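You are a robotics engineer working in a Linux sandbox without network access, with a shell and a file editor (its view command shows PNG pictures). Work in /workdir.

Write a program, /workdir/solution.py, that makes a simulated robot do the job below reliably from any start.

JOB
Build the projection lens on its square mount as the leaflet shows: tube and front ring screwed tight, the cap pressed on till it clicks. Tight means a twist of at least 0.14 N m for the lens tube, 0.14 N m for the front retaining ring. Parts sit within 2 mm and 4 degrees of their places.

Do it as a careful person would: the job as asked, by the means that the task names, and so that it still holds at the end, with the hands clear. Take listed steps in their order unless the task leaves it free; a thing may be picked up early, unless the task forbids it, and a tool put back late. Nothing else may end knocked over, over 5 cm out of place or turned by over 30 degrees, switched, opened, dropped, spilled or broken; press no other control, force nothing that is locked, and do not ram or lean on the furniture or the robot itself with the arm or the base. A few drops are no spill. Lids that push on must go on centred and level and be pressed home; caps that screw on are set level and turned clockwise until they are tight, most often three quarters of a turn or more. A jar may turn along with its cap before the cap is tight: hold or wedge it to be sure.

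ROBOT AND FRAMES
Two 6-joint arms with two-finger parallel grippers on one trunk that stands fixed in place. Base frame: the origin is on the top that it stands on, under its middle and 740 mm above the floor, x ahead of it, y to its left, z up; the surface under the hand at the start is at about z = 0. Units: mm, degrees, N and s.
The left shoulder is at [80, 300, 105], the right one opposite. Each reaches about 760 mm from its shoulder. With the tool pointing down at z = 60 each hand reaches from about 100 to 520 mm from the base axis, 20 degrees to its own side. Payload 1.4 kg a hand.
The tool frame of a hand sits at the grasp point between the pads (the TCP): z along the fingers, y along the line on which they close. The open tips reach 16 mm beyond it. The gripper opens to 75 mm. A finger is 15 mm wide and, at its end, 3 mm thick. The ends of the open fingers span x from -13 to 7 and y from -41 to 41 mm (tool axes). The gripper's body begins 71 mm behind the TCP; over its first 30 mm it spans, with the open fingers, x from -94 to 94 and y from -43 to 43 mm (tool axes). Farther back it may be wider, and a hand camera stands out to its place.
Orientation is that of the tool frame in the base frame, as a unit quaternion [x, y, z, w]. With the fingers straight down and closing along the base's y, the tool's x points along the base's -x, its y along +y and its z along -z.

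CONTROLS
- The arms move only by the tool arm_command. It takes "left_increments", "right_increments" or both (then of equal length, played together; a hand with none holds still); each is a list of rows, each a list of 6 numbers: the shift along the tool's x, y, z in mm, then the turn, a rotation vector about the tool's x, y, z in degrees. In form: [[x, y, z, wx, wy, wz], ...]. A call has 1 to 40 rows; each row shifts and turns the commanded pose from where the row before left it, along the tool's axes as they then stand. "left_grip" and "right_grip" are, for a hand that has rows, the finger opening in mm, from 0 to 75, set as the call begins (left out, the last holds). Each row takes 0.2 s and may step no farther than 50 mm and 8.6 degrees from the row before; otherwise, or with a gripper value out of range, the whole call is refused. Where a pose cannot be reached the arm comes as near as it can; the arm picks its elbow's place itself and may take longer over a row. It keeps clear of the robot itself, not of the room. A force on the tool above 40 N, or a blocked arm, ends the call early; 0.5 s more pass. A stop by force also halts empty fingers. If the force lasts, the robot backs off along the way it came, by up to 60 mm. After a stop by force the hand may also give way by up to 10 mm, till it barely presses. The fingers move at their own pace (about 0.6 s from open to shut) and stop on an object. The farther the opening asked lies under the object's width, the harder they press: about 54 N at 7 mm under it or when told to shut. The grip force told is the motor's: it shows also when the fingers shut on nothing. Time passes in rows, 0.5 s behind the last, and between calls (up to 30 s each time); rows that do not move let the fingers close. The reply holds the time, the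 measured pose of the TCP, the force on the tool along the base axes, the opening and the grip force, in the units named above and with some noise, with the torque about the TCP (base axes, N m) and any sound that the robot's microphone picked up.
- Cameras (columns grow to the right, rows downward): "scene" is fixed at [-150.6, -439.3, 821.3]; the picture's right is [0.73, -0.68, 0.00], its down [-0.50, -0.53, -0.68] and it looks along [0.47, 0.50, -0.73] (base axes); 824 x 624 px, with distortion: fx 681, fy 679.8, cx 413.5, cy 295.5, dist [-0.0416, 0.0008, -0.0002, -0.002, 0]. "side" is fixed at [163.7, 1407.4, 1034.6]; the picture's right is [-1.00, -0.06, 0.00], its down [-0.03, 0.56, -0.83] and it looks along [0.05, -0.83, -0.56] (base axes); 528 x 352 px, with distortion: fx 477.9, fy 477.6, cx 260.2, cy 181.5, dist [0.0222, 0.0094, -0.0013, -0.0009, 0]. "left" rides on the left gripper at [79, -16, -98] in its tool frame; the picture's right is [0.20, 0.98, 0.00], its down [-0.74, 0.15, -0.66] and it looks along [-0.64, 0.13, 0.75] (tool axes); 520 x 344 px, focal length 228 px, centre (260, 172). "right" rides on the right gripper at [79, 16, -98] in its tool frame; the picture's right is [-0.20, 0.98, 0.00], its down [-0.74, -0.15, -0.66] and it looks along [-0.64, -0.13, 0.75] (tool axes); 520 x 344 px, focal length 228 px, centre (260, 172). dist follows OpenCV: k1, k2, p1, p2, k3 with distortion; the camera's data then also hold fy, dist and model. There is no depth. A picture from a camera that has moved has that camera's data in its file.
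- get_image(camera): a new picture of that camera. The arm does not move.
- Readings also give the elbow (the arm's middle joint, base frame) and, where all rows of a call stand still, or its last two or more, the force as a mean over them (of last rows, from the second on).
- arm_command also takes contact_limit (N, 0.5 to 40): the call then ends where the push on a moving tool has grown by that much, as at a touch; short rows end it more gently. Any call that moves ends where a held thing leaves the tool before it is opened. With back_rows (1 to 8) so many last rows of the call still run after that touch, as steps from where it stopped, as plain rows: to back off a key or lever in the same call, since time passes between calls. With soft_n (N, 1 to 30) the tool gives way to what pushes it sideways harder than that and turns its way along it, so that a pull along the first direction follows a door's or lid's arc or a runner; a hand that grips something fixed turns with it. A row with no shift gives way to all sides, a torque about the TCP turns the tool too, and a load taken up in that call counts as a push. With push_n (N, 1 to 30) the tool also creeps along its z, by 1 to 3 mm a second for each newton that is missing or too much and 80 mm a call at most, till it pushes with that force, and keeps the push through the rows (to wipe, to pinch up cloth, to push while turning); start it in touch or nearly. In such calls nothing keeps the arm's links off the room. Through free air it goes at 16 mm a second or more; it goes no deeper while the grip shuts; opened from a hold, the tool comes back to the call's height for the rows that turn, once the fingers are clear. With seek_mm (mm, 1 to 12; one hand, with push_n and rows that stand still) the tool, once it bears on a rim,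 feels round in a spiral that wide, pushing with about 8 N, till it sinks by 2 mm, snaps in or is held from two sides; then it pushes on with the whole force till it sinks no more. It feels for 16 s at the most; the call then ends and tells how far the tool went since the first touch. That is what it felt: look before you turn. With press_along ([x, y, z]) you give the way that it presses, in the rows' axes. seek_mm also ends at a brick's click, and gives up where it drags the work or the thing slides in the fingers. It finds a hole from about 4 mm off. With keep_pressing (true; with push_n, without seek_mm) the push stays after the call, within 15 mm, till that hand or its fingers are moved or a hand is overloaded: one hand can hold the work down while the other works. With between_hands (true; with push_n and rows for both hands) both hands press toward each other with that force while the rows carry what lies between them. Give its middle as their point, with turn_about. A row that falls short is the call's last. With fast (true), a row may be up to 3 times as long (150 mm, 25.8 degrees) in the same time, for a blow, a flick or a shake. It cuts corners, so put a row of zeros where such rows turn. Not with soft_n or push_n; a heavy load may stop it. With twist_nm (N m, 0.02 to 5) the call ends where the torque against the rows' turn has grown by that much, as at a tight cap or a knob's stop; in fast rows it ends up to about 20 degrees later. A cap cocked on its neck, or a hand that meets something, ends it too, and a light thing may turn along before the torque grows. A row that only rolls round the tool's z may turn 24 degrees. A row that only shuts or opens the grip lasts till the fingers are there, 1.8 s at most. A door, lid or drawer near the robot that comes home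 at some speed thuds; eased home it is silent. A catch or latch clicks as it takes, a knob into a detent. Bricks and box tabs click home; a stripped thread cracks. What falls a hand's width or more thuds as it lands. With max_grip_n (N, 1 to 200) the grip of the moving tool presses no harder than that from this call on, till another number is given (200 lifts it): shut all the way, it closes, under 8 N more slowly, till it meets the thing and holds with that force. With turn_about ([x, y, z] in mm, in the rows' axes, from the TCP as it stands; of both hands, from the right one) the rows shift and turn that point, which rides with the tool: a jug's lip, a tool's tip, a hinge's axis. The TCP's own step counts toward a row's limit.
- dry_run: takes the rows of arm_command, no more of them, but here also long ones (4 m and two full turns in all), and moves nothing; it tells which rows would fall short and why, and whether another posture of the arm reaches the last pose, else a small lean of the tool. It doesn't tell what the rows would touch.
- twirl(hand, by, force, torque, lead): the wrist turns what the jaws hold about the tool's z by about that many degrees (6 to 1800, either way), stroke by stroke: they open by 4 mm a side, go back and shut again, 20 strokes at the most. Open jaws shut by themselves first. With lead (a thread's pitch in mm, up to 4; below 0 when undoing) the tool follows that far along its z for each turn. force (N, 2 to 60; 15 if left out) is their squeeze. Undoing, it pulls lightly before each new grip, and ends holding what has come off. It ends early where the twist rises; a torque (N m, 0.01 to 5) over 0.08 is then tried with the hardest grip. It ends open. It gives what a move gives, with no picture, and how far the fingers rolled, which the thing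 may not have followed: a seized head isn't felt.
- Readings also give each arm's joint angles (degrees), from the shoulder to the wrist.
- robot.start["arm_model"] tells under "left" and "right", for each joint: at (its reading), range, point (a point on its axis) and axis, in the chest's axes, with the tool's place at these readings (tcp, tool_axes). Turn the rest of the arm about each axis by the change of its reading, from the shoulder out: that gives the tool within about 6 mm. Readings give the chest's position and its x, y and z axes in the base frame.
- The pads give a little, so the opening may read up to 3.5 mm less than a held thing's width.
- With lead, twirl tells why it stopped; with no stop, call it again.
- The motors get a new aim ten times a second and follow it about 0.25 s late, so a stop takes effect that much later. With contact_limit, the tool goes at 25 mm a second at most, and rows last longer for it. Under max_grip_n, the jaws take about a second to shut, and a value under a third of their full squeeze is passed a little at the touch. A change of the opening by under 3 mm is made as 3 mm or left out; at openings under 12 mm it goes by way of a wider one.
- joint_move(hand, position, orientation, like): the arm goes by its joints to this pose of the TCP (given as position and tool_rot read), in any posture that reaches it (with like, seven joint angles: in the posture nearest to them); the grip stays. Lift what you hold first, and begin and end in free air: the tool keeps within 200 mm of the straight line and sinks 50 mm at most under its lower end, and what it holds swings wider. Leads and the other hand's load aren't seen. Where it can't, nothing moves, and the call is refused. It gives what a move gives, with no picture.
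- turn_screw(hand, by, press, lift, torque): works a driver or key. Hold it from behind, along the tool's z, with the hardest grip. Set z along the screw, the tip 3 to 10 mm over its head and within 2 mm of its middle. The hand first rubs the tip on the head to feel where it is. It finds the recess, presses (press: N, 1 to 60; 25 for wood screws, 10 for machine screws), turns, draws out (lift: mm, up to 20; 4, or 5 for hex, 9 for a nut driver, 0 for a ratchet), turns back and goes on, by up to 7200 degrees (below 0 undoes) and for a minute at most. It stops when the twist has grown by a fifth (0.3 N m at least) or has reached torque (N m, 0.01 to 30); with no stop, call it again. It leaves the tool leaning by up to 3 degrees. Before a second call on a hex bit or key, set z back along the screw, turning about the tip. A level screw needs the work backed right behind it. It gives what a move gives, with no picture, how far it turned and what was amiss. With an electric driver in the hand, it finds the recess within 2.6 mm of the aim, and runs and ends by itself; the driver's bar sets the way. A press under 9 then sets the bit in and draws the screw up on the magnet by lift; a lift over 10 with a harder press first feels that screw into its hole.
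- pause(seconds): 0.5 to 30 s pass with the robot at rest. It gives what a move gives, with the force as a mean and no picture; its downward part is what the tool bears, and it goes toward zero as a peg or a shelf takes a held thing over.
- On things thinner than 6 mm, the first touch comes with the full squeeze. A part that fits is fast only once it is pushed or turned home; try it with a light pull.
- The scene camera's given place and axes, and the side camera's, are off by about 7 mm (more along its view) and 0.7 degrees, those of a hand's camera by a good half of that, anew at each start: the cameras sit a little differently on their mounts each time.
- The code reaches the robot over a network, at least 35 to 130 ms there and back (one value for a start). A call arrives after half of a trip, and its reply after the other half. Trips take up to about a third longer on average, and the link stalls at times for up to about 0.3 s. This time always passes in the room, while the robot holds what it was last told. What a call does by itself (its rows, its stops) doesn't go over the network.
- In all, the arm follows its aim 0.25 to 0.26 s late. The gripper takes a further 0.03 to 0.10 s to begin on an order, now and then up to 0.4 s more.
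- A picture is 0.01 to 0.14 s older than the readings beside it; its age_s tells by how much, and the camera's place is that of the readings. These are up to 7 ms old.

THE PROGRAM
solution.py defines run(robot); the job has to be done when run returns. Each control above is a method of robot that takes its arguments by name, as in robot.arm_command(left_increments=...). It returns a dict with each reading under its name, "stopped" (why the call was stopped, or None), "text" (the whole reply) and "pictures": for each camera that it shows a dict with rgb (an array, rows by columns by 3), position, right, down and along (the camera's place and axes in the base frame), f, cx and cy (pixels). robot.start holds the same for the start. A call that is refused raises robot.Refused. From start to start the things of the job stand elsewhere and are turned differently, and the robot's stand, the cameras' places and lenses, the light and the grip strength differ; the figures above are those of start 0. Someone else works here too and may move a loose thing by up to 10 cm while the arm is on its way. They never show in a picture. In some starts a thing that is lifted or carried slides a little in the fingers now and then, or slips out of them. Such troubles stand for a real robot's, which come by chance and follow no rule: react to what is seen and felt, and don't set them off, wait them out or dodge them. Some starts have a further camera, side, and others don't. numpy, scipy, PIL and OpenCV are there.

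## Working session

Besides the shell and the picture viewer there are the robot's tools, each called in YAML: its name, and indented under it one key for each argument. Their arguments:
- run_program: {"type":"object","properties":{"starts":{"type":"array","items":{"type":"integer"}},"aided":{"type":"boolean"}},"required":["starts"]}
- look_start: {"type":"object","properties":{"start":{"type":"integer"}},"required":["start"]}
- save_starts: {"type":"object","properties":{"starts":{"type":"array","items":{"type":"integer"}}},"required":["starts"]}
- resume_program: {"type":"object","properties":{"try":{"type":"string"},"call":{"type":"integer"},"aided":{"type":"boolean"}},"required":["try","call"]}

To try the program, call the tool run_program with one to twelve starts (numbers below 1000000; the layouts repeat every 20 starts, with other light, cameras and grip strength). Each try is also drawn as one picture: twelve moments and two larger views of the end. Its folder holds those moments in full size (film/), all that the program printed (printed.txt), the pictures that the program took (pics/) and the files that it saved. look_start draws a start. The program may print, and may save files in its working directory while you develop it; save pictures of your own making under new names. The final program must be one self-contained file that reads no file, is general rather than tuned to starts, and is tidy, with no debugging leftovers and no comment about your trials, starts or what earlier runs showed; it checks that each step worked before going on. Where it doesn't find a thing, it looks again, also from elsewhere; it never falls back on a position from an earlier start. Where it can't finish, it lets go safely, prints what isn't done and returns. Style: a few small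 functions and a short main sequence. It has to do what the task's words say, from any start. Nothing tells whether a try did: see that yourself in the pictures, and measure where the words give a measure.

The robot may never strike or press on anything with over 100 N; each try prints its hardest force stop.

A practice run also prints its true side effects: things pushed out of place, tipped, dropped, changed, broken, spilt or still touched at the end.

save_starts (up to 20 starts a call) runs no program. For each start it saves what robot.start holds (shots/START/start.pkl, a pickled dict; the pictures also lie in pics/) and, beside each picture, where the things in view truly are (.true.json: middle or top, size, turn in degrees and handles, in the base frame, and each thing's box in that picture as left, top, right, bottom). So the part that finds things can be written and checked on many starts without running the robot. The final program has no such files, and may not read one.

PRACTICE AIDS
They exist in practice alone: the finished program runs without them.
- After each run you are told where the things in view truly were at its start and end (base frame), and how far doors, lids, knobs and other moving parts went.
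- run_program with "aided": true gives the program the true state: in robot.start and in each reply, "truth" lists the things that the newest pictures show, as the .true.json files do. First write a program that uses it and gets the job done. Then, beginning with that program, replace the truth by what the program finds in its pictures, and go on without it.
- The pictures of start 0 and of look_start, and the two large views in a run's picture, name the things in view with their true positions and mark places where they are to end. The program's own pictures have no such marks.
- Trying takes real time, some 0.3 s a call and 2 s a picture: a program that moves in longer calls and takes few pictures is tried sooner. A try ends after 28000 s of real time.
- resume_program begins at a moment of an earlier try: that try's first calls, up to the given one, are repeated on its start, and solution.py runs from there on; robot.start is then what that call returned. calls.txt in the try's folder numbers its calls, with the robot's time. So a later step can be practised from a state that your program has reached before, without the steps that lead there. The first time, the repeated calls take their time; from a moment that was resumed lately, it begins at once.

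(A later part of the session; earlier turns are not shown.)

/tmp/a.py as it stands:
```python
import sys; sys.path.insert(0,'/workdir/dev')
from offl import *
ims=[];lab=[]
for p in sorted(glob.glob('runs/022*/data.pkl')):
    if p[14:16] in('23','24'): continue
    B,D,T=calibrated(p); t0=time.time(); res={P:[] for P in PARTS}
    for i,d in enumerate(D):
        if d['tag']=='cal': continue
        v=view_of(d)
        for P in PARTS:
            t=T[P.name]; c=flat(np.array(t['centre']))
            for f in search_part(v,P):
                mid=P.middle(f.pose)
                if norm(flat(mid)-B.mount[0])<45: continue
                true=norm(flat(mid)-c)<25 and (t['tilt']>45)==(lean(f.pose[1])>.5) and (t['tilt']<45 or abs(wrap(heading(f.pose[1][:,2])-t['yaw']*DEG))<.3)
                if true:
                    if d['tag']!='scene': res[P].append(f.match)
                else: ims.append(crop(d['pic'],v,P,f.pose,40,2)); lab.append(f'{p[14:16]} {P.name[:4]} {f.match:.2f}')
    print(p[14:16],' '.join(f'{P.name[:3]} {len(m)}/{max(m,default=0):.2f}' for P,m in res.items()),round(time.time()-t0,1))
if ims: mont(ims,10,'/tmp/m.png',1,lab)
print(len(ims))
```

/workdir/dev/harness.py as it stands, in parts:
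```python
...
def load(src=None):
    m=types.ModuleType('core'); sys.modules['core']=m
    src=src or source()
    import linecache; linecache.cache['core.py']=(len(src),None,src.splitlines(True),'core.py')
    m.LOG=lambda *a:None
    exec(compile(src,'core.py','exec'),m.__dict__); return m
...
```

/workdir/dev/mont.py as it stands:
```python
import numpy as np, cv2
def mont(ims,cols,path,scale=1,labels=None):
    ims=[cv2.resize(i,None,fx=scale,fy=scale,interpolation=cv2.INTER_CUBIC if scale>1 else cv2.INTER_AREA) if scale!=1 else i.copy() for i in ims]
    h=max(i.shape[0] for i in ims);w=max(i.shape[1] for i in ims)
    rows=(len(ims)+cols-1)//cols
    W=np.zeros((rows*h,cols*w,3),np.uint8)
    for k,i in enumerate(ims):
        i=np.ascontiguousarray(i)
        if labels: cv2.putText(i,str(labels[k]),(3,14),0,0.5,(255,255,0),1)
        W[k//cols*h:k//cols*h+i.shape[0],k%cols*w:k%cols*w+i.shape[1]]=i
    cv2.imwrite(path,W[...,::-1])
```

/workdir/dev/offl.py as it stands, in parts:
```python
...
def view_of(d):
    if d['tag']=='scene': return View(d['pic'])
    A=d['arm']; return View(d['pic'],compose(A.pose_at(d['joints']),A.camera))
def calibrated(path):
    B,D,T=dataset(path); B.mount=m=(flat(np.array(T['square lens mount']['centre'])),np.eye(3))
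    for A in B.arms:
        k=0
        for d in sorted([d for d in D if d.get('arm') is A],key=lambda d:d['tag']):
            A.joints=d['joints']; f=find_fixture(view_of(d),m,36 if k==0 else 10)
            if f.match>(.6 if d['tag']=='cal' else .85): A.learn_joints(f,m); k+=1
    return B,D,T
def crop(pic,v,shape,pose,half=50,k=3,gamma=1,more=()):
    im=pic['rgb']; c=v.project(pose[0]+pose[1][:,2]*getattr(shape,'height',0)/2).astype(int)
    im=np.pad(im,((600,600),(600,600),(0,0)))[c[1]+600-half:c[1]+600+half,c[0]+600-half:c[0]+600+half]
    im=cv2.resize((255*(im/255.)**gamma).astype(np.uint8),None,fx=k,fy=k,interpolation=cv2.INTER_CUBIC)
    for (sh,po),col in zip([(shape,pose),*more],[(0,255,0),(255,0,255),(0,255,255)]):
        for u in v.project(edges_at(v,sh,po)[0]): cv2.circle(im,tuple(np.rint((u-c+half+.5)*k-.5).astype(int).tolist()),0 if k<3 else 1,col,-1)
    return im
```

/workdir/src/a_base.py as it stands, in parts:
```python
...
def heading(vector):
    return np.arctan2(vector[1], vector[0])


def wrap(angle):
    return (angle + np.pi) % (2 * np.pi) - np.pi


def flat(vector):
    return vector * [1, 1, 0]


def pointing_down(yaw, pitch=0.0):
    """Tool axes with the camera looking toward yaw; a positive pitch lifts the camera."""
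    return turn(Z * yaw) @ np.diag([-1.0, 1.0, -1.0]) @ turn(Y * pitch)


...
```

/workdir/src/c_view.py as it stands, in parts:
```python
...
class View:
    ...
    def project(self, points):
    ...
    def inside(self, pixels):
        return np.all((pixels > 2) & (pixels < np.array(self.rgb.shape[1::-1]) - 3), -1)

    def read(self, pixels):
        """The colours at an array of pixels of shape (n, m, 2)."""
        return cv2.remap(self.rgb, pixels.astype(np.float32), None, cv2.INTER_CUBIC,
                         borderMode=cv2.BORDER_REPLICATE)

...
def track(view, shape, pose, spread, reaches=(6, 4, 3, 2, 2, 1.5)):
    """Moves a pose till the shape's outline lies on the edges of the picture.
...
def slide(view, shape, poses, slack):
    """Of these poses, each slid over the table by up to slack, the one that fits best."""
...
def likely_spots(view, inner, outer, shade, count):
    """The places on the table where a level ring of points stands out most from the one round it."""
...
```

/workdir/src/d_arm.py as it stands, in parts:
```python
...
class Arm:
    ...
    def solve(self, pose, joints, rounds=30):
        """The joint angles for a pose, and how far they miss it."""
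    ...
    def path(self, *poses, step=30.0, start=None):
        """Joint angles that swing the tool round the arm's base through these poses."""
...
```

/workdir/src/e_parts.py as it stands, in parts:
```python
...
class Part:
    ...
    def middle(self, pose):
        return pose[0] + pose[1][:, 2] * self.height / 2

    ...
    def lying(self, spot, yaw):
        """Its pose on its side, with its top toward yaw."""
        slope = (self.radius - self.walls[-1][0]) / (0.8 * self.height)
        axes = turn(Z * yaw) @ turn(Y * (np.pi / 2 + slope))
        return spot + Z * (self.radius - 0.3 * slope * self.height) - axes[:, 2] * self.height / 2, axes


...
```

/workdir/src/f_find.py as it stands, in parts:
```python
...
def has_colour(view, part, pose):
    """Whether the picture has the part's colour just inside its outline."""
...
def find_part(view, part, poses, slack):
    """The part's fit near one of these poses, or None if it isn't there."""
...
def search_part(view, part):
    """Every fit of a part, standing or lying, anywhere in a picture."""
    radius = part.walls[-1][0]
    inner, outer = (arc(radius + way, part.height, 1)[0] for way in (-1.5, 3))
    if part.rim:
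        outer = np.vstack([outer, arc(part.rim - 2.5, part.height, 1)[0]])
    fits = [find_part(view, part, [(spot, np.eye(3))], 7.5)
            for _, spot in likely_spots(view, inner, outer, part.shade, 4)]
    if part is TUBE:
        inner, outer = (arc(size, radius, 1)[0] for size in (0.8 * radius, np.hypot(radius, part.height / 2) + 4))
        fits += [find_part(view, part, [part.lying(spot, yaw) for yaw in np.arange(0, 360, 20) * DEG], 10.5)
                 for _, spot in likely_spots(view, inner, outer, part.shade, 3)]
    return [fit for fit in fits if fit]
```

```bash
cd /workdir; for r in 016 017 018 019 020 021; do echo "=== $r"; cat runs/${r}_start19/solution.py; done | cut -c1-220
```

```text
=== 016
import sys; sys.path.insert(0,'/workdir/dev')
from harness import *
C=load(); globals().update({k:v for k,v in C.__dict__.items() if k[0]!='_'})
def run(robot):
    rb,B=resumed(C,robot,19); T=rb.truth; C.LOG=lambda *a:0
    rb.get_image(camera='scene')
    B.mount=mount=(flat(np.array(T['square lens mount']['centre'])),np.eye(3))
    C.TRUE=TRUE=lambda P:(np.array(T[P.name]['centre'])-mount[0]-[0,0,P.height/2],T[P.name]['tilt'],T[P.name]['yaw'])
    A=B.arms[1]
    try:
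        yaw=heading(mount[0]-A.base)
        A.go((A.pose[0]+Z*35,A.pose[1]))
        for dy in (0,0,60,-60):
            A.settle((mount[0]+Z*100,pointing_down(yaw+dy*DEG)),2)
            f=find_plate(A.look(),mount,30 if dy==0 else 8); A.learn_joints(f,mount); rb.log(f.match,f.pose[0]-mount[0])
        P=lambda a,z=62:(mount[0]+Z*z,pointing_down(yaw+a*DEG))
        A.go(P(0,100),P(90,100))
        A.settle(P(90),1.5)
        A.grip(0,40); rb.log('grip',A.width,A.reply['right_grasp_force'])
        def rep(a):
            e=A.pose; r=A.reply; A.look()
            rb.log(a,e[0]-P(a)[0],turn_between(P(a)[1],e[1])/DEG,np.array(r['right_force']),np.array(r['right_torque']),A.width,TRUE(TUBE),T['square lens mount']['yaw'])
        path=[A.joints_for(P(a,60)) for a in range(85,-91,-5)]
        rb.log(A.follow(path,twist_nm=0.2)); rep(-90)
        A.follow([A.joints.copy()]);A.grip(70)
        A.go(*[P(a) for a in range(-60,91,15)])
        A.settle(P(90),1.5); A.grip(0,40)
        rb.log(A.follow(path,twist_nm=0.2)); rep(90)
        A.follow([A.joints.copy()]);A.grip(70)
        A.settle(P(90),1.5); A.grip(0,200)
        for a in range(86,0,-4):
            A.go(P(a)); rep(a)
    except Exception: rb.log(traceback.format_exc())
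    rb.save()
=== 017
import sys; sys.path.insert(0,'/workdir/dev')
from harness import *
C=load(); globals().update({k:v for k,v in C.__dict__.items() if k[0]!='_'})
def run(robot):
    rb,B=resumed(C,robot,19); T=rb.truth; C.LOG=lambda *a: a[0]!='  desc' and rb.log(*a)
    rb.get_image(camera='scene')
    B.mount=mount=(flat(np.array(T['square lens mount']['centre'])),np.eye(3))
    C.TRUE=TRUE=lambda P:(np.array(T[P.name]['centre'])-mount[0]-[0,0,P.height/2],T[P.name]['tilt'],T[P.name]['yaw'])
    A=B.arms[1]
    try:
        yaw=heading(mount[0]-A.base)
        A.grip(75)
        A.go((A.pose[0]+Z*45,A.pose[1]))
        for dy in (0,0,60,-60):
            A.settle((mount[0]+Z*110,pointing_down(yaw+dy*DEG)),2)
            f=find_plate(A.look(),mount,30 if dy==0 else 8); A.learn_joints(f,mount); rb.log(f.match,f.pose[0]-mount[0])
        B.top=np.array([0,0,78.5])
        for P in PARTS[6:8]:
            rb.get_image(camera='scene')
            B.places={Q:(flat(np.array(T[Q.name]['centre'])),np.eye(3)) for Q in PARTS[PARTS.index(P):]}
            held=pick(B,A,P); seat(B,A,P,held)
        z=TRUE(FRONT)[0][2]+22
        P=lambda a,d=0:(mount[0]+Z*(z-d),pointing_down(yaw+a*DEG))
        A.go(P(0,-30),P(90,-30))
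        for k in range(12):
            A.settle(P(90),1.5); A.grip(0,35)
            st=A.follow([A.joints_for(P(a,2)) for a in range(85,-91,-5)],twist_nm=0.25)
            e=A.pose; r=A.reply; A.look()
            rb.log(e[0]-P(0)[0],turn_between(P(0)[1],e[1])/DEG,np.array(r['right_force']),np.array(r['right_torque']),A.width,TRUE(FRONT),TRUE(TUBE),TRUE(GRIP))
            z=e[0][2]
            A.follow([A.joints.copy()]);A.grip(70)
            if st: break
            A.go(*[P(a) for a in range(-60,91,15)])
        A.go((A.pose[0]+Z*35,A.pose[1]))
        B.top[2]=TRUE(FRONT)[0][2]+20; CAP.seat=B.top[2]-6
        held=pick(B,A,CAP); seat(B,A,CAP,held)
    except Exception: rb.log(traceback.format_exc())
    rb.save()
=== 018
import sys; sys.path.insert(0,'/workdir/dev')
from harness import *
C=load(); globals().update({k:v for k,v in C.__dict__.items() if k[0]!='_'})
def run(robot):
    rb,B=resumed(C,robot,19); T=rb.truth; C.LOG=lambda *a: a[0]!='  desc' and rb.log(*a)
    A=B.arms[1]
    try:
        for f in (1,2,3,4,6,8):
            A.grip(0,f); A.follow([A.aim]*5); A.look(); rb.log(f,A.width,A.reply['right_grasp_force'],T[GRIP.name]['centre'])
            A.grip(60)
        for w in (51,48,45,42):
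            A.grip(w,20); A.follow([A.aim]*5); A.look(); rb.log('w',w,A.width,A.reply['right_grasp_force'])
        for f in (1,2):
            A.grip(60); A.grip(0,f); p=A.pose_at(A.aim); A.go(shifted(p,Z*15)); A.look(); rb.log('lift',f,A.width,T[GRIP.name]['centre']); A.go(p)
    except Exception: rb.log(traceback.format_exc())
    rb.save()
=== 019
import sys; sys.path.insert(0,'/workdir/dev')
from harness import *
C=load(); globals().update({k:v for k,v in C.__dict__.items() if k[0]!='_'})
def run(robot):
    rb,B=resumed(C,robot,19); T=rb.truth; C.LOG=lambda *a: rb.log(*a)
    rb.get_image(camera='scene')
    B.mount=mount=(flat(np.array(T['square lens mount']['centre'])),np.eye(3))
    C.TRUE=TRUE=lambda P:(np.array(T[P.name]['centre'])-mount[0]-[0,0,P.height/2],T[P.name]['tilt'],T[P.name]['yaw'])
    A=B.arms[1]
    try:
        yaw=heading(mount[0]-A.base)
        for dy in (0,0,60,-60):
            A.settle((mount[0]+Z*110,pointing_down(yaw+dy*DEG)),2)
            f=find_plate(A.look(),mount,30 if dy==0 else 8); A.learn_joints(f,mount); rb.log(f.match,f.pose[0]-mount[0])
        B.top=np.array([0,0,78.5]); part=GRIP
        c=flat(np.array(T[part.name]['centre'])); R=pointing_down(heading(c-A.base))
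        g=grasp_at(c+Z*20-R[:,1]*23.5,R)
        travel(A,shifted(g,32*Z),grip=60); A.settle(shifted(g,32*Z),3)
        fit=part.track(A.look(),(c,np.eye(3)),[6,6,3,.005,.005,.001],reaches=(12,8,6,4,3,2,1.5)); rb.log(fit.match,fit.pose[0]-c)
        g=grasp_at(fit.pose[0]+Z*20-R[:,1]*23.5,R)
        A.settle(shifted(g,20*Z),2,grip=22); A.descend(g,step=5); A.look(); A.grip(0,10)
        held=compose(inverse(A.pose),fit.pose); A.go(shifted(g,32*Z)); held=in_hand(A,part,held,A.look()); rb.log(TRUE(part))
        goal=holding(held,mount[0]+Z*(78.5-12),yaw)
        travel(A,shifted(goal,30*Z)); A.settle(shifted(goal,22*Z),1.5); v=A.look()
        fit=find_plate(v,mount,4); held=in_hand(A,part,held,v); rb.log(fit.match,fit.pose[0]-mount[0],compose(inverse(fit.pose),compose(A.pose,held))[0],TRUE(part))
        goal=holding(held,fit.pose[0]+Z*(78.5-12),yaw)
        rb.log(A.descend(goal,press=4,free=0)); A.look(); rb.log(TRUE(part))
        A.grip(16); A.look(); rb.log(TRUE(part))
        A.go(shifted(goal,30*Z)); A.look(); rb.log(TRUE(part))
    except Exception: rb.log(traceback.format_exc())
    rb.save()
=== 020
import sys; sys.path.insert(0,'/workdir/dev')
from harness import *
C=load(); globals().update({k:v for k,v in C.__dict__.items() if k[0]!='_'})
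def run(robot):
    rb,B=resumed(C,robot,19); T=rb.truth; C.LOG=lambda *a: rb.log(*a)
    rb.get_image(camera='scene')
    B.mount=mount=(flat(np.array(T['square lens mount']['centre'])),np.eye(3))
    C.TRUE=TRUE=lambda P:(np.array(T[P.name]['centre'])-mount[0]-[0,0,P.height/2],T[P.name]['tilt'],T[P.name]['yaw'])
    A=B.arms[1]
    try:
        yaw=heading(mount[0]-A.base)
        A.grip(75)
        for dy in (0,0,60,-60):
            A.settle((mount[0]+Z*120,pointing_down(yaw+dy*DEG)),2)
            f=find_plate(A.look(),mount,30 if dy==0 else 8); A.learn_joints(f,mount); rb.log(f.match,f.pose[0]-mount[0])
        B.top=np.array([0,0,78.5])
        for P in PARTS[7:8]:
            rb.get_image(camera='scene')
            B.places={Q:(flat(np.array(T[Q.name]['centre'])),np.eye(3)) for Q in PARTS[PARTS.index(P):]}
            held=pick(B,A,P); seat(B,A,P,held)
        z=TRUE(FRONT)[0][2]+22
        P=lambda a,d=0:(mount[0]+Z*(z-d),pointing_down(yaw+a*DEG))
        A.go(P(0,-30),P(90,-30))
        for k in range(12):
            A.settle(P(90),1.5); A.grip(0,35)
            st=A.follow([A.joints_for(P(a,2)) for a in range(85,-91,-5)],twist_nm=0.25)
            e=A.pose; r=A.reply; A.look()
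            rb.log(e[0]-P(0)[0],turn_between(P(0)[1],e[1])/DEG,np.array(r['right_force']),np.array(r['right_torque']),A.width,TRUE(FRONT),TRUE(TUBE))
            z=e[0][2]
            A.go(A.pose);A.grip(70)
            if st: break
            A.go(*[P(a) for a in range(-60,91,15)])
        A.go((A.pose[0]+Z*35,A.pose[1]))
        B.top[2]=TRUE(FRONT)[0][2]+20; CAP.seat=B.top[2]-6
        held=pick(B,A,CAP); seat(B,A,CAP,held)
    except Exception: rb.log(traceback.format_exc())
    rb.save()
=== 021
import sys; sys.path.insert(0,'/workdir/dev')
from harness import *
C=load(); globals().update({k:v for k,v in C.__dict__.items() if k[0]!='_'})
def run(robot):
    rb,B=resumed(C,robot,19); T=rb.truth; C.LOG=lambda *a: 0
    rb.get_image(camera='scene')
    B.mount=mount=(flat(np.array(T['square lens mount']['centre'])),np.eye(3))
    C.TRUE=TRUE=lambda P:(np.array(T[P.name]['centre'])-mount[0]-[0,0,P.height/2],T[P.name]['tilt'],T[P.name]['yaw'])
    A=B.arms[1]
    try:
        yaw=heading(mount[0]-A.base)
        for dy in (0,0,40,-40):
            A.settle((mount[0]+Z*130,pointing_down(yaw+dy*DEG)),2)
            f=find_plate(A.look(),mount,30 if dy==0 else 8); A.learn_joints(f,mount); rb.log(f.match,f.pose[0]-mount[0])
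        g=(mount[0]+Z*(98+16),pointing_down(yaw))
        A.settle(shifted(g,8*Z),2,grip=0); A.grip(20)
        for d in range(0,70,4):
            st=A.follow(A.path(shifted(g,-d*Z))); r=A.reply; A.look()
            rb.log(d,A.pose[0]-g[0],turn_between(g[1],A.pose[1])/DEG,np.array(r['right_force']),TRUE(CAP),[k for k in r if 'sound' in k])
            if st: break
        A.go(shifted(g,20*Z)); A.look(); rb.log(TRUE(CAP))
    except Exception: rb.log(traceback.format_exc())
    rb.save()
```

```bash
cd /workdir; grep -v desc runs/020_start19/log.txt | cut -c1-170 | head -70; echo ...; grep -v desc runs/011_start19/log.txt | cut -c1-170 | head -50
```

```text
[4 p2 674s] 0.82 [-4.42 -0.8  -2.21]
[6 p3 679s] 0.83 [-0.54  0.02  0.3 ]
[8 p4 686s] 0.79 [ 0.79 -0.06  0.3 ]
[10 p5 694s] 0.79 [ 0.38  0.31 -0.13]
[16 p7 703s] pick front retaining ring 0.6 [ 0.55 -0.16  1.78]
[24 p8 714s]   held 47.9 0.36 [-1.45  0.   20.26] [-1.3  -0.29 21.5 ] [-0.08  2.46  0.  ]
[29 p10 728s]   held 47.9 0.41 [-1.3  -0.29 21.5 ] [-1.61 -0.46 21.97] [-0.03  0.01 -0.  ]
[29 p10 728s]   plate 0.83 [0.14 0.34 0.08] [ 0.07 -0.03  0.05]
[29 p10 728s]   seen [-0.15  0.62 87.3 ] TRUE (array([ 0.,  1., 87.]), 3, -39.0)
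[39 p11 736s]   height 3.61 (array([ 0.,  0., 76.]), 0, -39.0)
[42 p12 738s]   after 0.78 0.56 [-0.37 -0.03 78.16] (array([ 0.,  0., 76.]), 0, -39.0)
[48 p13 762s] [ 2.   -0.41 -1.58] [ -0.3   -0.21 -89.06] [4.5 1.9 1. ] [ 0.07 -0.05  0.13] 47.9 (array([ 0.,  0., 75.]), 0, 142.0) (array([ 0. ,  0. , 15.5]), 0, -49.0)
[55 p14 786s] [ 0.4   1.02 -0.36] [ -0.02  -0.66 -89.16] [4.4 1.4 2.3] [0.01 0.08 0.11] 47.9 (array([-1.,  0., 75.]), 0, -37.0) (array([ 0. ,  0. , 15.5]), 0, -49.0)
[62 p15 810s] [ 1.71  0.1  -1.34] [ -0.06  -0.14 -88.9 ] [3.9 1.3 1.6] [ 0.02 -0.02  0.04] 47.9 (array([ 0.,  0., 74.]), 0, 144.0) (array([ 0. ,  0. , 15.5]), 0, -49.0)
[69 p16 835s] [ 1.11  0.51 -0.49] [ -0.01  -0.26 -89.41] [4.3 2.5 2.3] [-0.14  0.05  0.11] 47.9 (array([ 0.,  0., 73.]), 0, -35.0) (array([ 0. ,  0. , 15.5]), 0, -49.0)
[76 p17 860s] [ 1.73  0.22 -1.9 ] [ -0.26  -0.33 -89.16] [2.9 1.6 0.9] [ 0.1  -0.04  0.09] 47.9 (array([ 0.,  0., 73.]), 0, 146.0) (array([ 0. ,  0. , 15.5]), 0, -49.0)
[83 p18 884s] [ 1.05  0.71 -0.81] [ -0.03  -0.27 -87.72] [3.6 1.6 1.8] [-0.03  0.06  0.28] 47.9 (array([ 0.,  0., 72.]), 0, -31.0) (array([ 0. ,  0. , 15.5]), 0, -49.0)
[89 p18 903s] STOPPED stopped in row 4 (right hand): the torque grew by the amount asked; the commanded pose is now the measured one
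[89 p18 903s] TEXT ['stopped in row 4 (right hand): the torque grew by the amount asked; the commanded pose is now the measured one']
[90 p19 903s] [0.52 1.7  0.28] [-0.44 -0.68 75.92] [0.8 1.3 0.4] [ 0.01 -0.1  -0.05] 47.3 (array([ 0.,  0., 72.]), 0, -38.0) (array([ 0. ,  0. , 15.5]), 0, -48.0)
[97 p20 916s] pick orange dust cap 0.98 [-2.89  0.7   3.89]
[104 p21 926s]   held 53.4 0.93 [-1.08 -0.   18.97] [-1.6  -0.04 19.48] [ 0.02 -0.14  0.  ]
[109 p23 940s]   held 53.4 0.91 [-1.6  -0.04 19.48] [-1.63 -0.12 19.61] [-0.04 -0.4   0.  ]
[109 p23 940s]   plate 0.76 [-0.26  0.06  0.28] [ 0.05  0.09 -0.02]
[109 p23 940s]   seen [  0.29  -0.12 102.12] TRUE (array([  1.,   0., 100.]), 0, 43.0)
[119 p24 947s]   height 1.28 (array([ 0.,  0., 86.]), 0, 43.0)
[122 p25 950s]   after 0.74 0.96 [-0.8  -0.26 88.98] (array([ 0.,  0., 86.]), 0, 43.0)
...
[16 p4 19s] Traceback (most recent call last):
  File "solution.py", line 20, in run
    held=pick(B,A,P); seat(B,A,P,held)
  File "core.py", line 587, in pick
    arm.settle(shifted(grasp, 32 * Z), 3)
    ~~~~~~~~~~^^^^^^^^^^^^^^^^^^^^^^^^^^^
  File "core.py", line 353, in settle
    if self.follow(path + self.shake(path[-1]), grip):
       ~~~~~~~~~~~^^^^^^^^^^^^^^^^^^^^^^^^^^^^^^^^^^^
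  File "core.py", line 312, in follow
    self.take(self.robot.arm_command(**options))
              ~~~~~~~~~~~~~~~~~~~~~~^^^^^^^^^^^
  File "/workdir/dev/harness.py", line 20, in call
    r=fn(**a); s.n+=1; s.t=r.get('t',s.t)
    return self._answer()
           ~~~~~~~~~~~~^^
Refused: row 3 steps farther than a row can; nothing moved
```

```bash
cd /workdir; cat > /tmp/b.py <<'E'
import sys; sys.path.insert(0,'/workdir/dev')
from offl import *
class R: start=pickle.load(open('shots/0/start.pkl','rb'))
A=Arm(R,'left')
def room(r,z,roll,pitch):
    pose=(A.base+X*r+Z*z,pointing_down(roll*DEG,pitch*DEG)); near=A.home.copy(); near[5]=roll*DEG*A.spins[5,2]
    j,m=A.solve(pose,near); 
    return (A.room(j)/DEG if m<.5 else -99), j/DEG
for r in (330,375,400):
  print('r',r)
  for z in (62,86,98,110,120,130,140):
    print(z,[ (roll,pitch,round(room(r,z,roll,pitch)[0],1)) for roll,pitch in((0,0),(45,0),(90,0),(-90,0),(0,-10),(0,-20))],room(r,z,0,0)[1])
for p in sorted(glob.glob('runs/022*/data.pkl'))[:6]:
    try:
        B,D,T=calibrated(p)
        for A in B.arms: print(p[14:16],A.errors[:9]/DEG,A.errors[9:])
    except Exception as e: print(e)
E
python3 /tmp/b.py | sed 's/np.float64//g'
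```

```text
r 330
62 [(0, 0, (22.0)), (45, 0, (23.0)), (90, 0, (25.1)), (-90, 0, (25.1)), (0, -10, (34.3)), (0, -20, (46.7))] [-0.01 23.61 90.37 66.02 90.   -0.  ]
86 [(0, 0, (16.8)), (45, 0, (17.8)), (90, 0, (19.8)), (-90, 0, (19.8)), (0, -10, (29.0)), (0, -20, (41.2))] [-0.01 22.89 85.89 71.22 90.   -0.  ]
98 [(0, 0, (14.1)), (45, 0, (15.1)), (90, 0, (17.1)), (-90, 0, (17.1)), (0, -10, (26.3)), (0, -20, (38.5))] [-0.01 22.71 83.4  73.88 90.   -0.  ]
110 [(0, 0, (11.4)), (45, 0, (12.4)), (90, 0, (14.4)), (-90, 0, (14.4)), (0, -10, (23.6)), (0, -20, (35.8))] [-0.01 22.66 80.74 76.59 90.   -0.  ]
120 [(0, 0, (9.1)), (45, 0, (10.2)), (90, 0, (12.2)), (-90, 0, (12.2)), (0, -10, (21.3)), (0, -20, (33.5))] [-0.01 22.72 78.38 78.89 90.   -0.  ]
130 [(0, 0, (6.8)), (45, 0, (7.8)), (90, 0, (9.9)), (-90, 0, (9.9)), (0, -10, (19.0)), (0, -20, (31.3))] [-0.01 22.88 75.88 81.23 90.   -0.  ]
140 [(0, 0, (4.4)), (45, 0, (5.5)), (90, 0, (7.6)), (-90, 0, (7.6)), (0, -10, (16.7)), (0, -20, (29.0))] [-0.01 23.15 73.22 83.63 90.   -0.  ]
r 375
62 [(0, 0, (16.7)), (45, 0, (18.3)), (90, 0, (21.6)), (-90, 0, (21.6)), (0, -10, (30.9)), (0, -20, (44.9))] [-0.01 34.   74.68 71.31 90.   -0.  ]
86 [(0, 0, (11.4)), (45, 0, (13.0)), (90, 0, (16.4)), (-90, 0, (16.4)), (0, -10, (25.6)), (0, -20, (39.6))] [-0.01 33.76 69.61 76.63 90.   -0.  ]
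98 [(0, 0, (8.6)), (45, 0, (10.3)), (90, 0, (13.8)), (-90, 0, (13.8)), (0, -10, (23.0)), (0, -20, (36.9))] [-0.01 33.86 66.73 79.41 90.   -0.  ]
110 [(0, 0, (5.7)), (45, 0, (7.5)), (90, 0, (11.1)), (-90, 0, (11.1)), (0, -10, (20.2)), (0, -20, (34.2))] [-0.01 34.13 63.56 82.3  90.   -0.  ]
120 [(0, 0, (3.2)), (45, 0, (5.1)), (90, 0, (8.8)), (-90, 0, (8.7)), (0, -10, (17.9)), (0, -20, (32.0))] [-0.01 34.5  60.68 84.82 90.   -0.  ]
130 [(0, 0, (0.6)), (45, 0, (2.6)), (90, 0, (6.4)), (-90, 0, (6.4)), (0, -10, (15.6)), (0, -20, (29.7))] [-0.01 35.02 57.54 87.44 90.   -0.  ]
140 [(0, 0, (-2.2)), (45, 0, (-0.0)), (90, 0, (4.0)), (-90, 0, (4.0)), (0, -10, (13.1)), (0, -20, (27.4))] [-0.01 35.72 54.07 90.2  90.   -0.  ]
r 400
62 [(0, 0, (12.5)), (45, 0, (14.6)), (90, 0, (18.9)), (-90, 0, (18.9)), (0, -10, (28.2)), (0, -20, (43.1))] [-0.01 40.58 63.94 75.48 90.   -0.  ]
86 [(0, 0, (6.9)), (45, 0, (9.2)), (90, 0, (13.7)), (-90, 0, (13.7)), (0, -10, (22.9)), (0, -20, (37.9))] [-0.01 40.83 58.05 81.11 90.   -0.  ]
98 [(0, 0, (3.8)), (45, 0, (6.3)), (90, 0, (11.0)), (-90, 0, (11.0)), (0, -10, (20.2)), (0, -20, (35.3))] [-0.01 41.26 54.58 84.15 90.   -0.  ]
110 [(0, 0, (0.6)), (45, 0, (3.3)), (90, 0, (8.2)), (-90, 0, (8.2)), (0, -10, (17.3)), (0, -20, (32.6))] [-0.01 41.94 50.65 87.4  90.   -0.  ]
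120 [(0, 0, (-2.3)), (45, 0, (0.6)), (90, 0, (5.8)), (-90, 0, (5.8)), (0, -10, (14.9)), (0, -20, (30.3))] [-0.01 42.77 46.91 90.32 90.   -0.  ]
130 [(0, 0, (-5.5)), (45, 0, (-2.3)), (90, 0, (3.3)), (-90, 0, (3.3)), (0, -10, (12.4)), (0, -20, (28.0))] [-0.01 43.91 42.54 93.54 90.   -0.  ]
140 [(0, 0, (-9.2)), (45, 0, (-5.3)), (90, 0, (0.7)), (-90, 0, (0.7)), (0, -10, (9.8)), (0, -20, (25.6))] [-0.01 45.53 37.27 97.2  90.   -0.  ]
22 [-0.4   1.07 -0.65  0.96 -2.12  0.85 -0.16 -0.08 -0.04] [3.38 1.71 0.23]
22 [ 0.02  0.14 -1.23 -2.52 -0.1   0.68 -0.08 -0.21  0.03] [-14.48  -1.06   0.18]
23 [ 0.54  0.86 -1.06  0.02  0.27 -0.8  -0.32 -0.34  0.  ] [-1.02 -0.2   0.08]
23 [-1.54 -4.6  -4.89  5.37  0.9  -0.3  -0.14 -0.   -0.  ] [ -0.08 -16.32   2.09]
24 [-0.2   1.53 -1.44 -0.96 -0.09 -4.22 -0.06 -0.38  0.17] [-8.64  1.25  0.44]
24 [-0.63 -0.15 -0.52  0.12 -2.55 -0.28 -0.03 -0.07 -0.  ] [-0.38 -3.15  0.14]
25 [ 1.04  0.36 -1.18 -0.88  1.67 -1.   -0.39 -0.04  0.07] [-6.54 -2.14 -0.26]
25 [ 0.25  0.26 -0.89 -0.94 -1.33 -3.89  0.11 -0.22 -0.12] [-5.55 -0.78  0.17]
26 [ 0.61  1.49 -2.52  0.34  0.8  -1.62 -0.15  0.05  0.07] [-4.21  1.26  0.4 ]
26 [-0.08  0.17 -0.26  1.76 -0.67  2.13 -0.02 -0.09 -0.  ] [ 7.1  -2.68  0.21]
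27 [ 0.88  0.73 -1.19  0.45  0.93 -1.68 -0.22 -0.04  0.1 ] [0.16 0.44 0.13]
27 [ 0.25  0.37 -0.8   1.37 -0.62 -2.8   0.02 -0.47 -0.13] [ 3.27 -1.09  0.32]
```

```bash
cd /workdir; cat > /tmp/c.py <<'E'
import sys; sys.path.insert(0,'/workdir/dev')
from offl import *
ims=[];lab=[]
for s in (25,27,29,33,36):
    B,D,T=calibrated(f'runs/022_start{s}/data.pkl'); t=T[TUBE.name]; c=flat(np.array(t['centre'])); pose=TUBE.lying(c,t['yaw']*DEG)
    n=0
    for d in D:
        if d['tag']!='fan': continue
        v=view_of(d); u=v.project(TUBE.middle(pose))
        if not v.inside(u) or norm(c-flat(v.eye))>1.7*v.eye[2]: continue
        r=21.1; inner, outer = (arc(size, r, 1)[0] for size in (0.8 * r, np.hypot(r, 63 / 2) + 4))
        sp=likely_spots(v,inner,outer,TUBE.shade,8)
        f=find_part(v,TUBE,[pose],15)
        print(s,u,[(round(float(a)),round(norm(p-c))) for a,p in sp],f and round(f.match,2))
        if n<2:
            im=d['pic']['rgb'].copy()
            for k,(a,p) in enumerate(sp): cv2.putText(im,str(k),tuple(v.project(p+21*Z).astype(int).tolist()),0,.5,(255,0,0),2)
            ims.append(im); n+=1
mont(ims,3,'/tmp/m.png')
E
python3 /tmp/c.py
```

```text
25 [262.82 217.18] [(90, 26), (73, 27), (68, 168), (68, 236), (61, 138), (55, 282), (52, 291), (48, 262)] 0.79
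25 [194.6  171.88] [(120, 384), (85, 213), (85, 269), (79, 28), (73, 244), (70, 231), (60, 335), (60, 365)] None
25 [115.45  74.13] [(113, 386), (87, 24), (87, 308), (82, 27), (82, 383), (78, 168), (74, 260), (68, 350)] 0.96
27 [265.26 226.05] [(99, 27), (89, 270), (86, 37), (79, 276), (78, 171), (66, 157), (57, 137), (49, 247)] 0.88
27 [193.78 186.07] [(82, 214), (80, 219), (72, 216), (69, 267), (65, 25), (61, 189), (58, 144), (57, 352)] None
27 [111.09  98.4 ] [(128, 329), (98, 345), (86, 27), (85, 16), (81, 307), (81, 276), (70, 139), (69, 378)] 0.82
29 [391.37 254.07] [(109, 250), (87, 221), (68, 17), (65, 420), (62, 228), (61, 400), (54, 401), (52, 282)] None
29 [401.73 209.44] [(81, 141), (61, 326), (53, 89), (49, 332), (49, 434), (40, 370), (39, 72), (39, 68)] None
29 [345.12 196.4 ] [(81, 196), (75, 222), (65, 64), (63, 186), (54, 229), (53, 26), (52, 79), (51, 47)] None
29 [295.11 163.95] [(113, 25), (107, 212), (98, 28), (89, 74), (79, 139), (78, 266), (63, 288), (51, 300)] 0.74
29 [252.61 102.25] [(87, 156), (87, 194), (81, 19), (81, 22), (80, 155), (73, 213), (70, 222), (59, 264)] 0.79
33 [399.68 147.99] [(85, 21), (81, 188), (62, 279), (56, 82), (52, 79), (48, 81), (38, 229), (34, 173)] 0.71
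33 [358.65 123.23] [(91, 23), (91, 20), (88, 75), (79, 313), (76, 231), (69, 353), (67, 267), (62, 87)] 0.64
33 [328.66  73.39] [(110, 386), (99, 366), (93, 25), (87, 334), (86, 15), (76, 91), (76, 147), (73, 224)] 0.79
36 [461.26 216.02] [(87, 31), (56, 272), (46, 242), (46, 452), (44, 191), (39, 230), (37, 231), (35, 312)] 0.96
36 [385.51 134.35] [(97, 28), (96, 26), (75, 142), (61, 132), (60, 76), (57, 272), (55, 271), (54, 224)] 0.93
36 [348.61 110.75] [(119, 368), (106, 22), (87, 26), (85, 129), (80, 87), (75, 245), (75, 203), (70, 265)] 1.0
36 [325.85  61.5 ] [(112, 21), (111, 412), (107, 17), (104, 395), (97, 252), (81, 127), (81, 265), (80, 150)] 0.89
```

View /tmp/m.png

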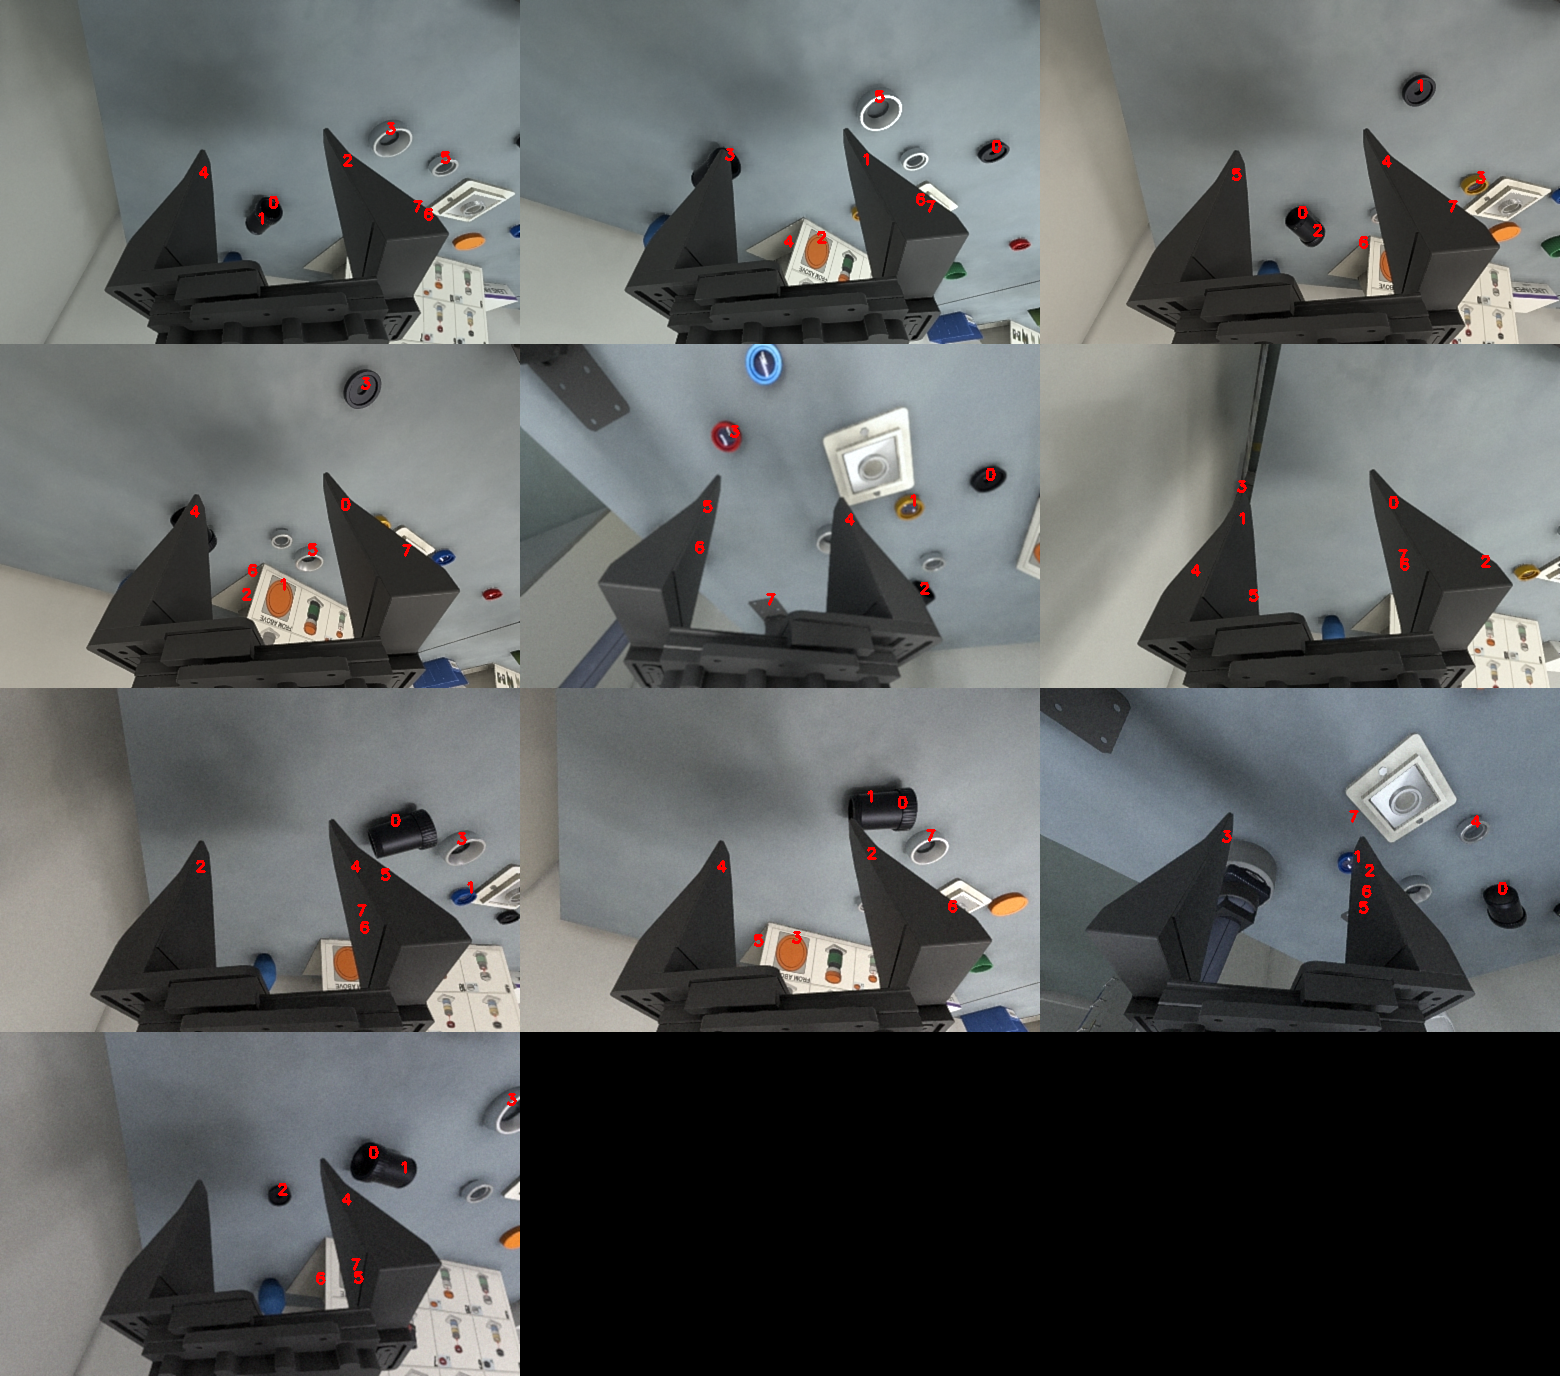

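```bash
cd /workdir; python3 - <<'E'
import re
p='src/f_find.py'; s=open(p).read()
old=s[s.index("    if part is TUBE:\n        inner"):s.index("    return [fit for fit in fits if fit]")]
new='''    if part is TUBE:
        inner = np.vstack([arc(size, radius, 1)[0] for size in (8, 18, 28)])
        fits += [find_part(view, part, [part.lying(spot, yaw) for yaw in np.arange(0, 360, 20) * DEG], 15)
                 for _, spot in likely_spots(view, inner, arc(55, radius, 1)[0], part.shade, 6)]
'''
open(p,'w').write(s.replace(old,new))
E
python3 /tmp/a.py
```

```text
22 blu 6/1.00 spa 4/0.96 gol 6/1.00 ape 6/1.00 red 5/0.98 len 1/0.72 rib 6/0.98 fro 2/1.00 ora 8/1.00 13.0
25 blu 5/1.00 spa 6/0.96 gol 4/0.98 ape 8/1.00 red 7/1.00 len 1/0.79 rib 4/0.98 fro 4/1.00 ora 7/1.00 14.9
26 blu 6/1.00 spa 4/0.98 gol 5/1.00 ape 5/1.00 red 7/1.00 len 2/0.81 rib 3/1.00 fro 5/0.88 ora 7/1.00 15.1
27 blu 7/1.00 spa 3/0.92 gol 3/0.96 ape 1/1.00 red 5/1.00 len 0/0.00 rib 4/1.00 fro 4/0.94 ora 5/1.00 15.0
29 blu 8/1.00 spa 4/0.94 gol 6/0.95 ape 5/1.00 red 9/1.00 len 0/0.00 rib 3/0.95 fro 4/1.00 ora 5/0.98 14.4
32 blu 7/1.00 spa 6/0.95 gol 5/1.00 ape 4/1.00 red 5/1.00 len 4/1.00 rib 4/0.91 fro 4/1.00 ora 3/1.00 14.1
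33 blu 4/0.93 spa 3/0.92 gol 1/0.79 ape 4/1.00 red 7/1.00 len 2/0.69 rib 4/0.98 fro 5/1.00 ora 7/1.00 14.8
36 blu 8/1.00 spa 5/0.82 gol 3/1.00 ape 2/1.00 red 7/1.00 len 3/1.00 rib 4/0.94 fro 6/1.00 ora 7/1.00 14.7
37 blu 6/1.00 spa 4/0.93 gol 7/0.98 ape 3/1.00 red 5/1.00 len 5/1.00 rib 3/0.98 fro 4/1.00 ora 6/1.00 15.3
39 blu 6/1.00 spa 4/0.98 gol 5/1.00 ape 6/1.00 red 3/0.98 len 2/1.00 rib 6/0.95 fro 5/1.00 ora 5/1.00 15.0
22
```

```bash
cd /workdir; cat > /tmp/c.py <<'E'
import sys; sys.path.insert(0,'/workdir/dev')
from offl import *
ims=[];lab=[]
for s in (22,25,26,27,29,33,36):
    B,D,T=calibrated(f'runs/022_start{s}/data.pkl'); t=T[TUBE.name]; c=flat(np.array(t['centre'])); pose=TUBE.lying(c,t['yaw']*DEG)
    n=0
    for d in D:
        if d['tag']!='fan': continue
        v=view_of(d); u=v.project(TUBE.middle(pose))
        if not v.inside(u) or norm(c-flat(v.eye))>1.7*v.eye[2]: continue
        r=21.1; inner = np.vstack([arc(size, r, 1)[0] for size in (8, 18, 28)])
        sp=likely_spots(v,inner,arc(55,r,1)[0],TUBE.shade,6)
        f=find_part(v,TUBE,[pose],15)
        if not f: continue
        k=np.argmin([norm(p-c) for a,p in sp]); spot=sp[k][1]
        p0=slide(v,TUBE,[TUBE.lying(spot, yaw) for yaw in np.arange(0, 360, 20) * DEG],15)
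        g=track(v, TUBE, p0, [6, 6, 3, 0.005, 0.005, 0.2], (4, 3, 2, 1.5))
        print(s,k,spot-c,round(f.match,2),flat(TUBE.middle(f.pose))-c,'slide',flat(TUBE.middle(p0))-c,round(wrap(heading(p0[1][:,2])-t['yaw']*DEG)/DEG),has_colour(v,TUBE,p0),round(g.match,2))
        ims.append(crop(d['pic'],v,TUBE,f.pose,50,3,.6,[(TUBE,g.pose)])); lab.append(f'{s} {f.match:.2f} {g.match:.2f}')
mont(ims,5,'/tmp/m.png',1,lab)
E
python3 /tmp/c.py
```

```text
22 0 [-3.5 -8.5  0. ] 0.72 [ 0.04 -3.35  0.  ] slide [ 1.  -2.5  0. ] 2 True 0.72
25 0 [-13.5   0.    0. ] 0.79 [7.77 1.13 0.  ] slide [-1.5 -4.5  0. ] 9 True 0.79
25 0 [-1.  -2.5  0. ] 0.96 [ 3.89 -0.98  0.  ] slide [-2.5  0.5  0. ] -171 True 0.52
26 0 [-1. -6.  0.] 0.78 [ 0.97 -1.39  0.  ] slide [2. 0. 0.] -5 True 0.78
26 0 [-3.5  1.5  0. ] 0.81 [ 0.78 -1.24  0.  ] slide [1. 0. 0.] -5 True 0.81
27 0 [-13.5 -11.5   0. ] 0.88 [7.82 0.92 0.  ] slide [-1.5  2.   0. ] 169 True 0.42
27 1 [ 4.  -1.5  0. ] 0.82 [ 2.76 -0.54  0.  ] slide [2.5 1.5 0. ] 169 True 0.45
29 0 [  3.  -11.5   0. ] 0.74 [1.18 1.65 0.  ] slide [-1.5 -5.5  0. ] 173 True 0.51
29 0 [-2.  -6.5  0. ] 0.79 [ 1.6  -0.76  0.  ] slide [-0.5 -3.5  0. ] 173 True 0.33
33 0 [-15.   -5.5   0. ] 0.71 [1.43 0.68 0.  ] slide [ -7.5 -13.    0. ] -169 True 0.34
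33 0 [-5.  -5.5  0. ] 0.64 [-0.01  0.62  0.  ] slide [-2.  -2.5  0. ] -9 True 0.63
33 1 [-5.  -5.5  0. ] 0.79 [-0.82 -0.84  0.  ] slide [-2.  2.  0.] 171 True 0.5
36 0 [ 3.5 25.5  0. ] 0.96 [  1.3  -10.78   0.  ] slide [ 3.5 10.5  0. ] -2 True 0.54
36 0 [-6.5  3.   0. ] 0.93 [4.04 1.93 0.  ] slide [ 1. -3.  0.] -2 True 0.93
36 1 [-1.5 -4.5  0. ] 1.0 [2.1  1.84 0.  ] slide [ 1.5 -1.5  0. ] -2 True 1.0
36 1 [ 1. -7.  0.] 0.89 [ 1.15 -0.71  0.  ] slide [ 1.  -2.5  0. ] -2 True 0.88
```

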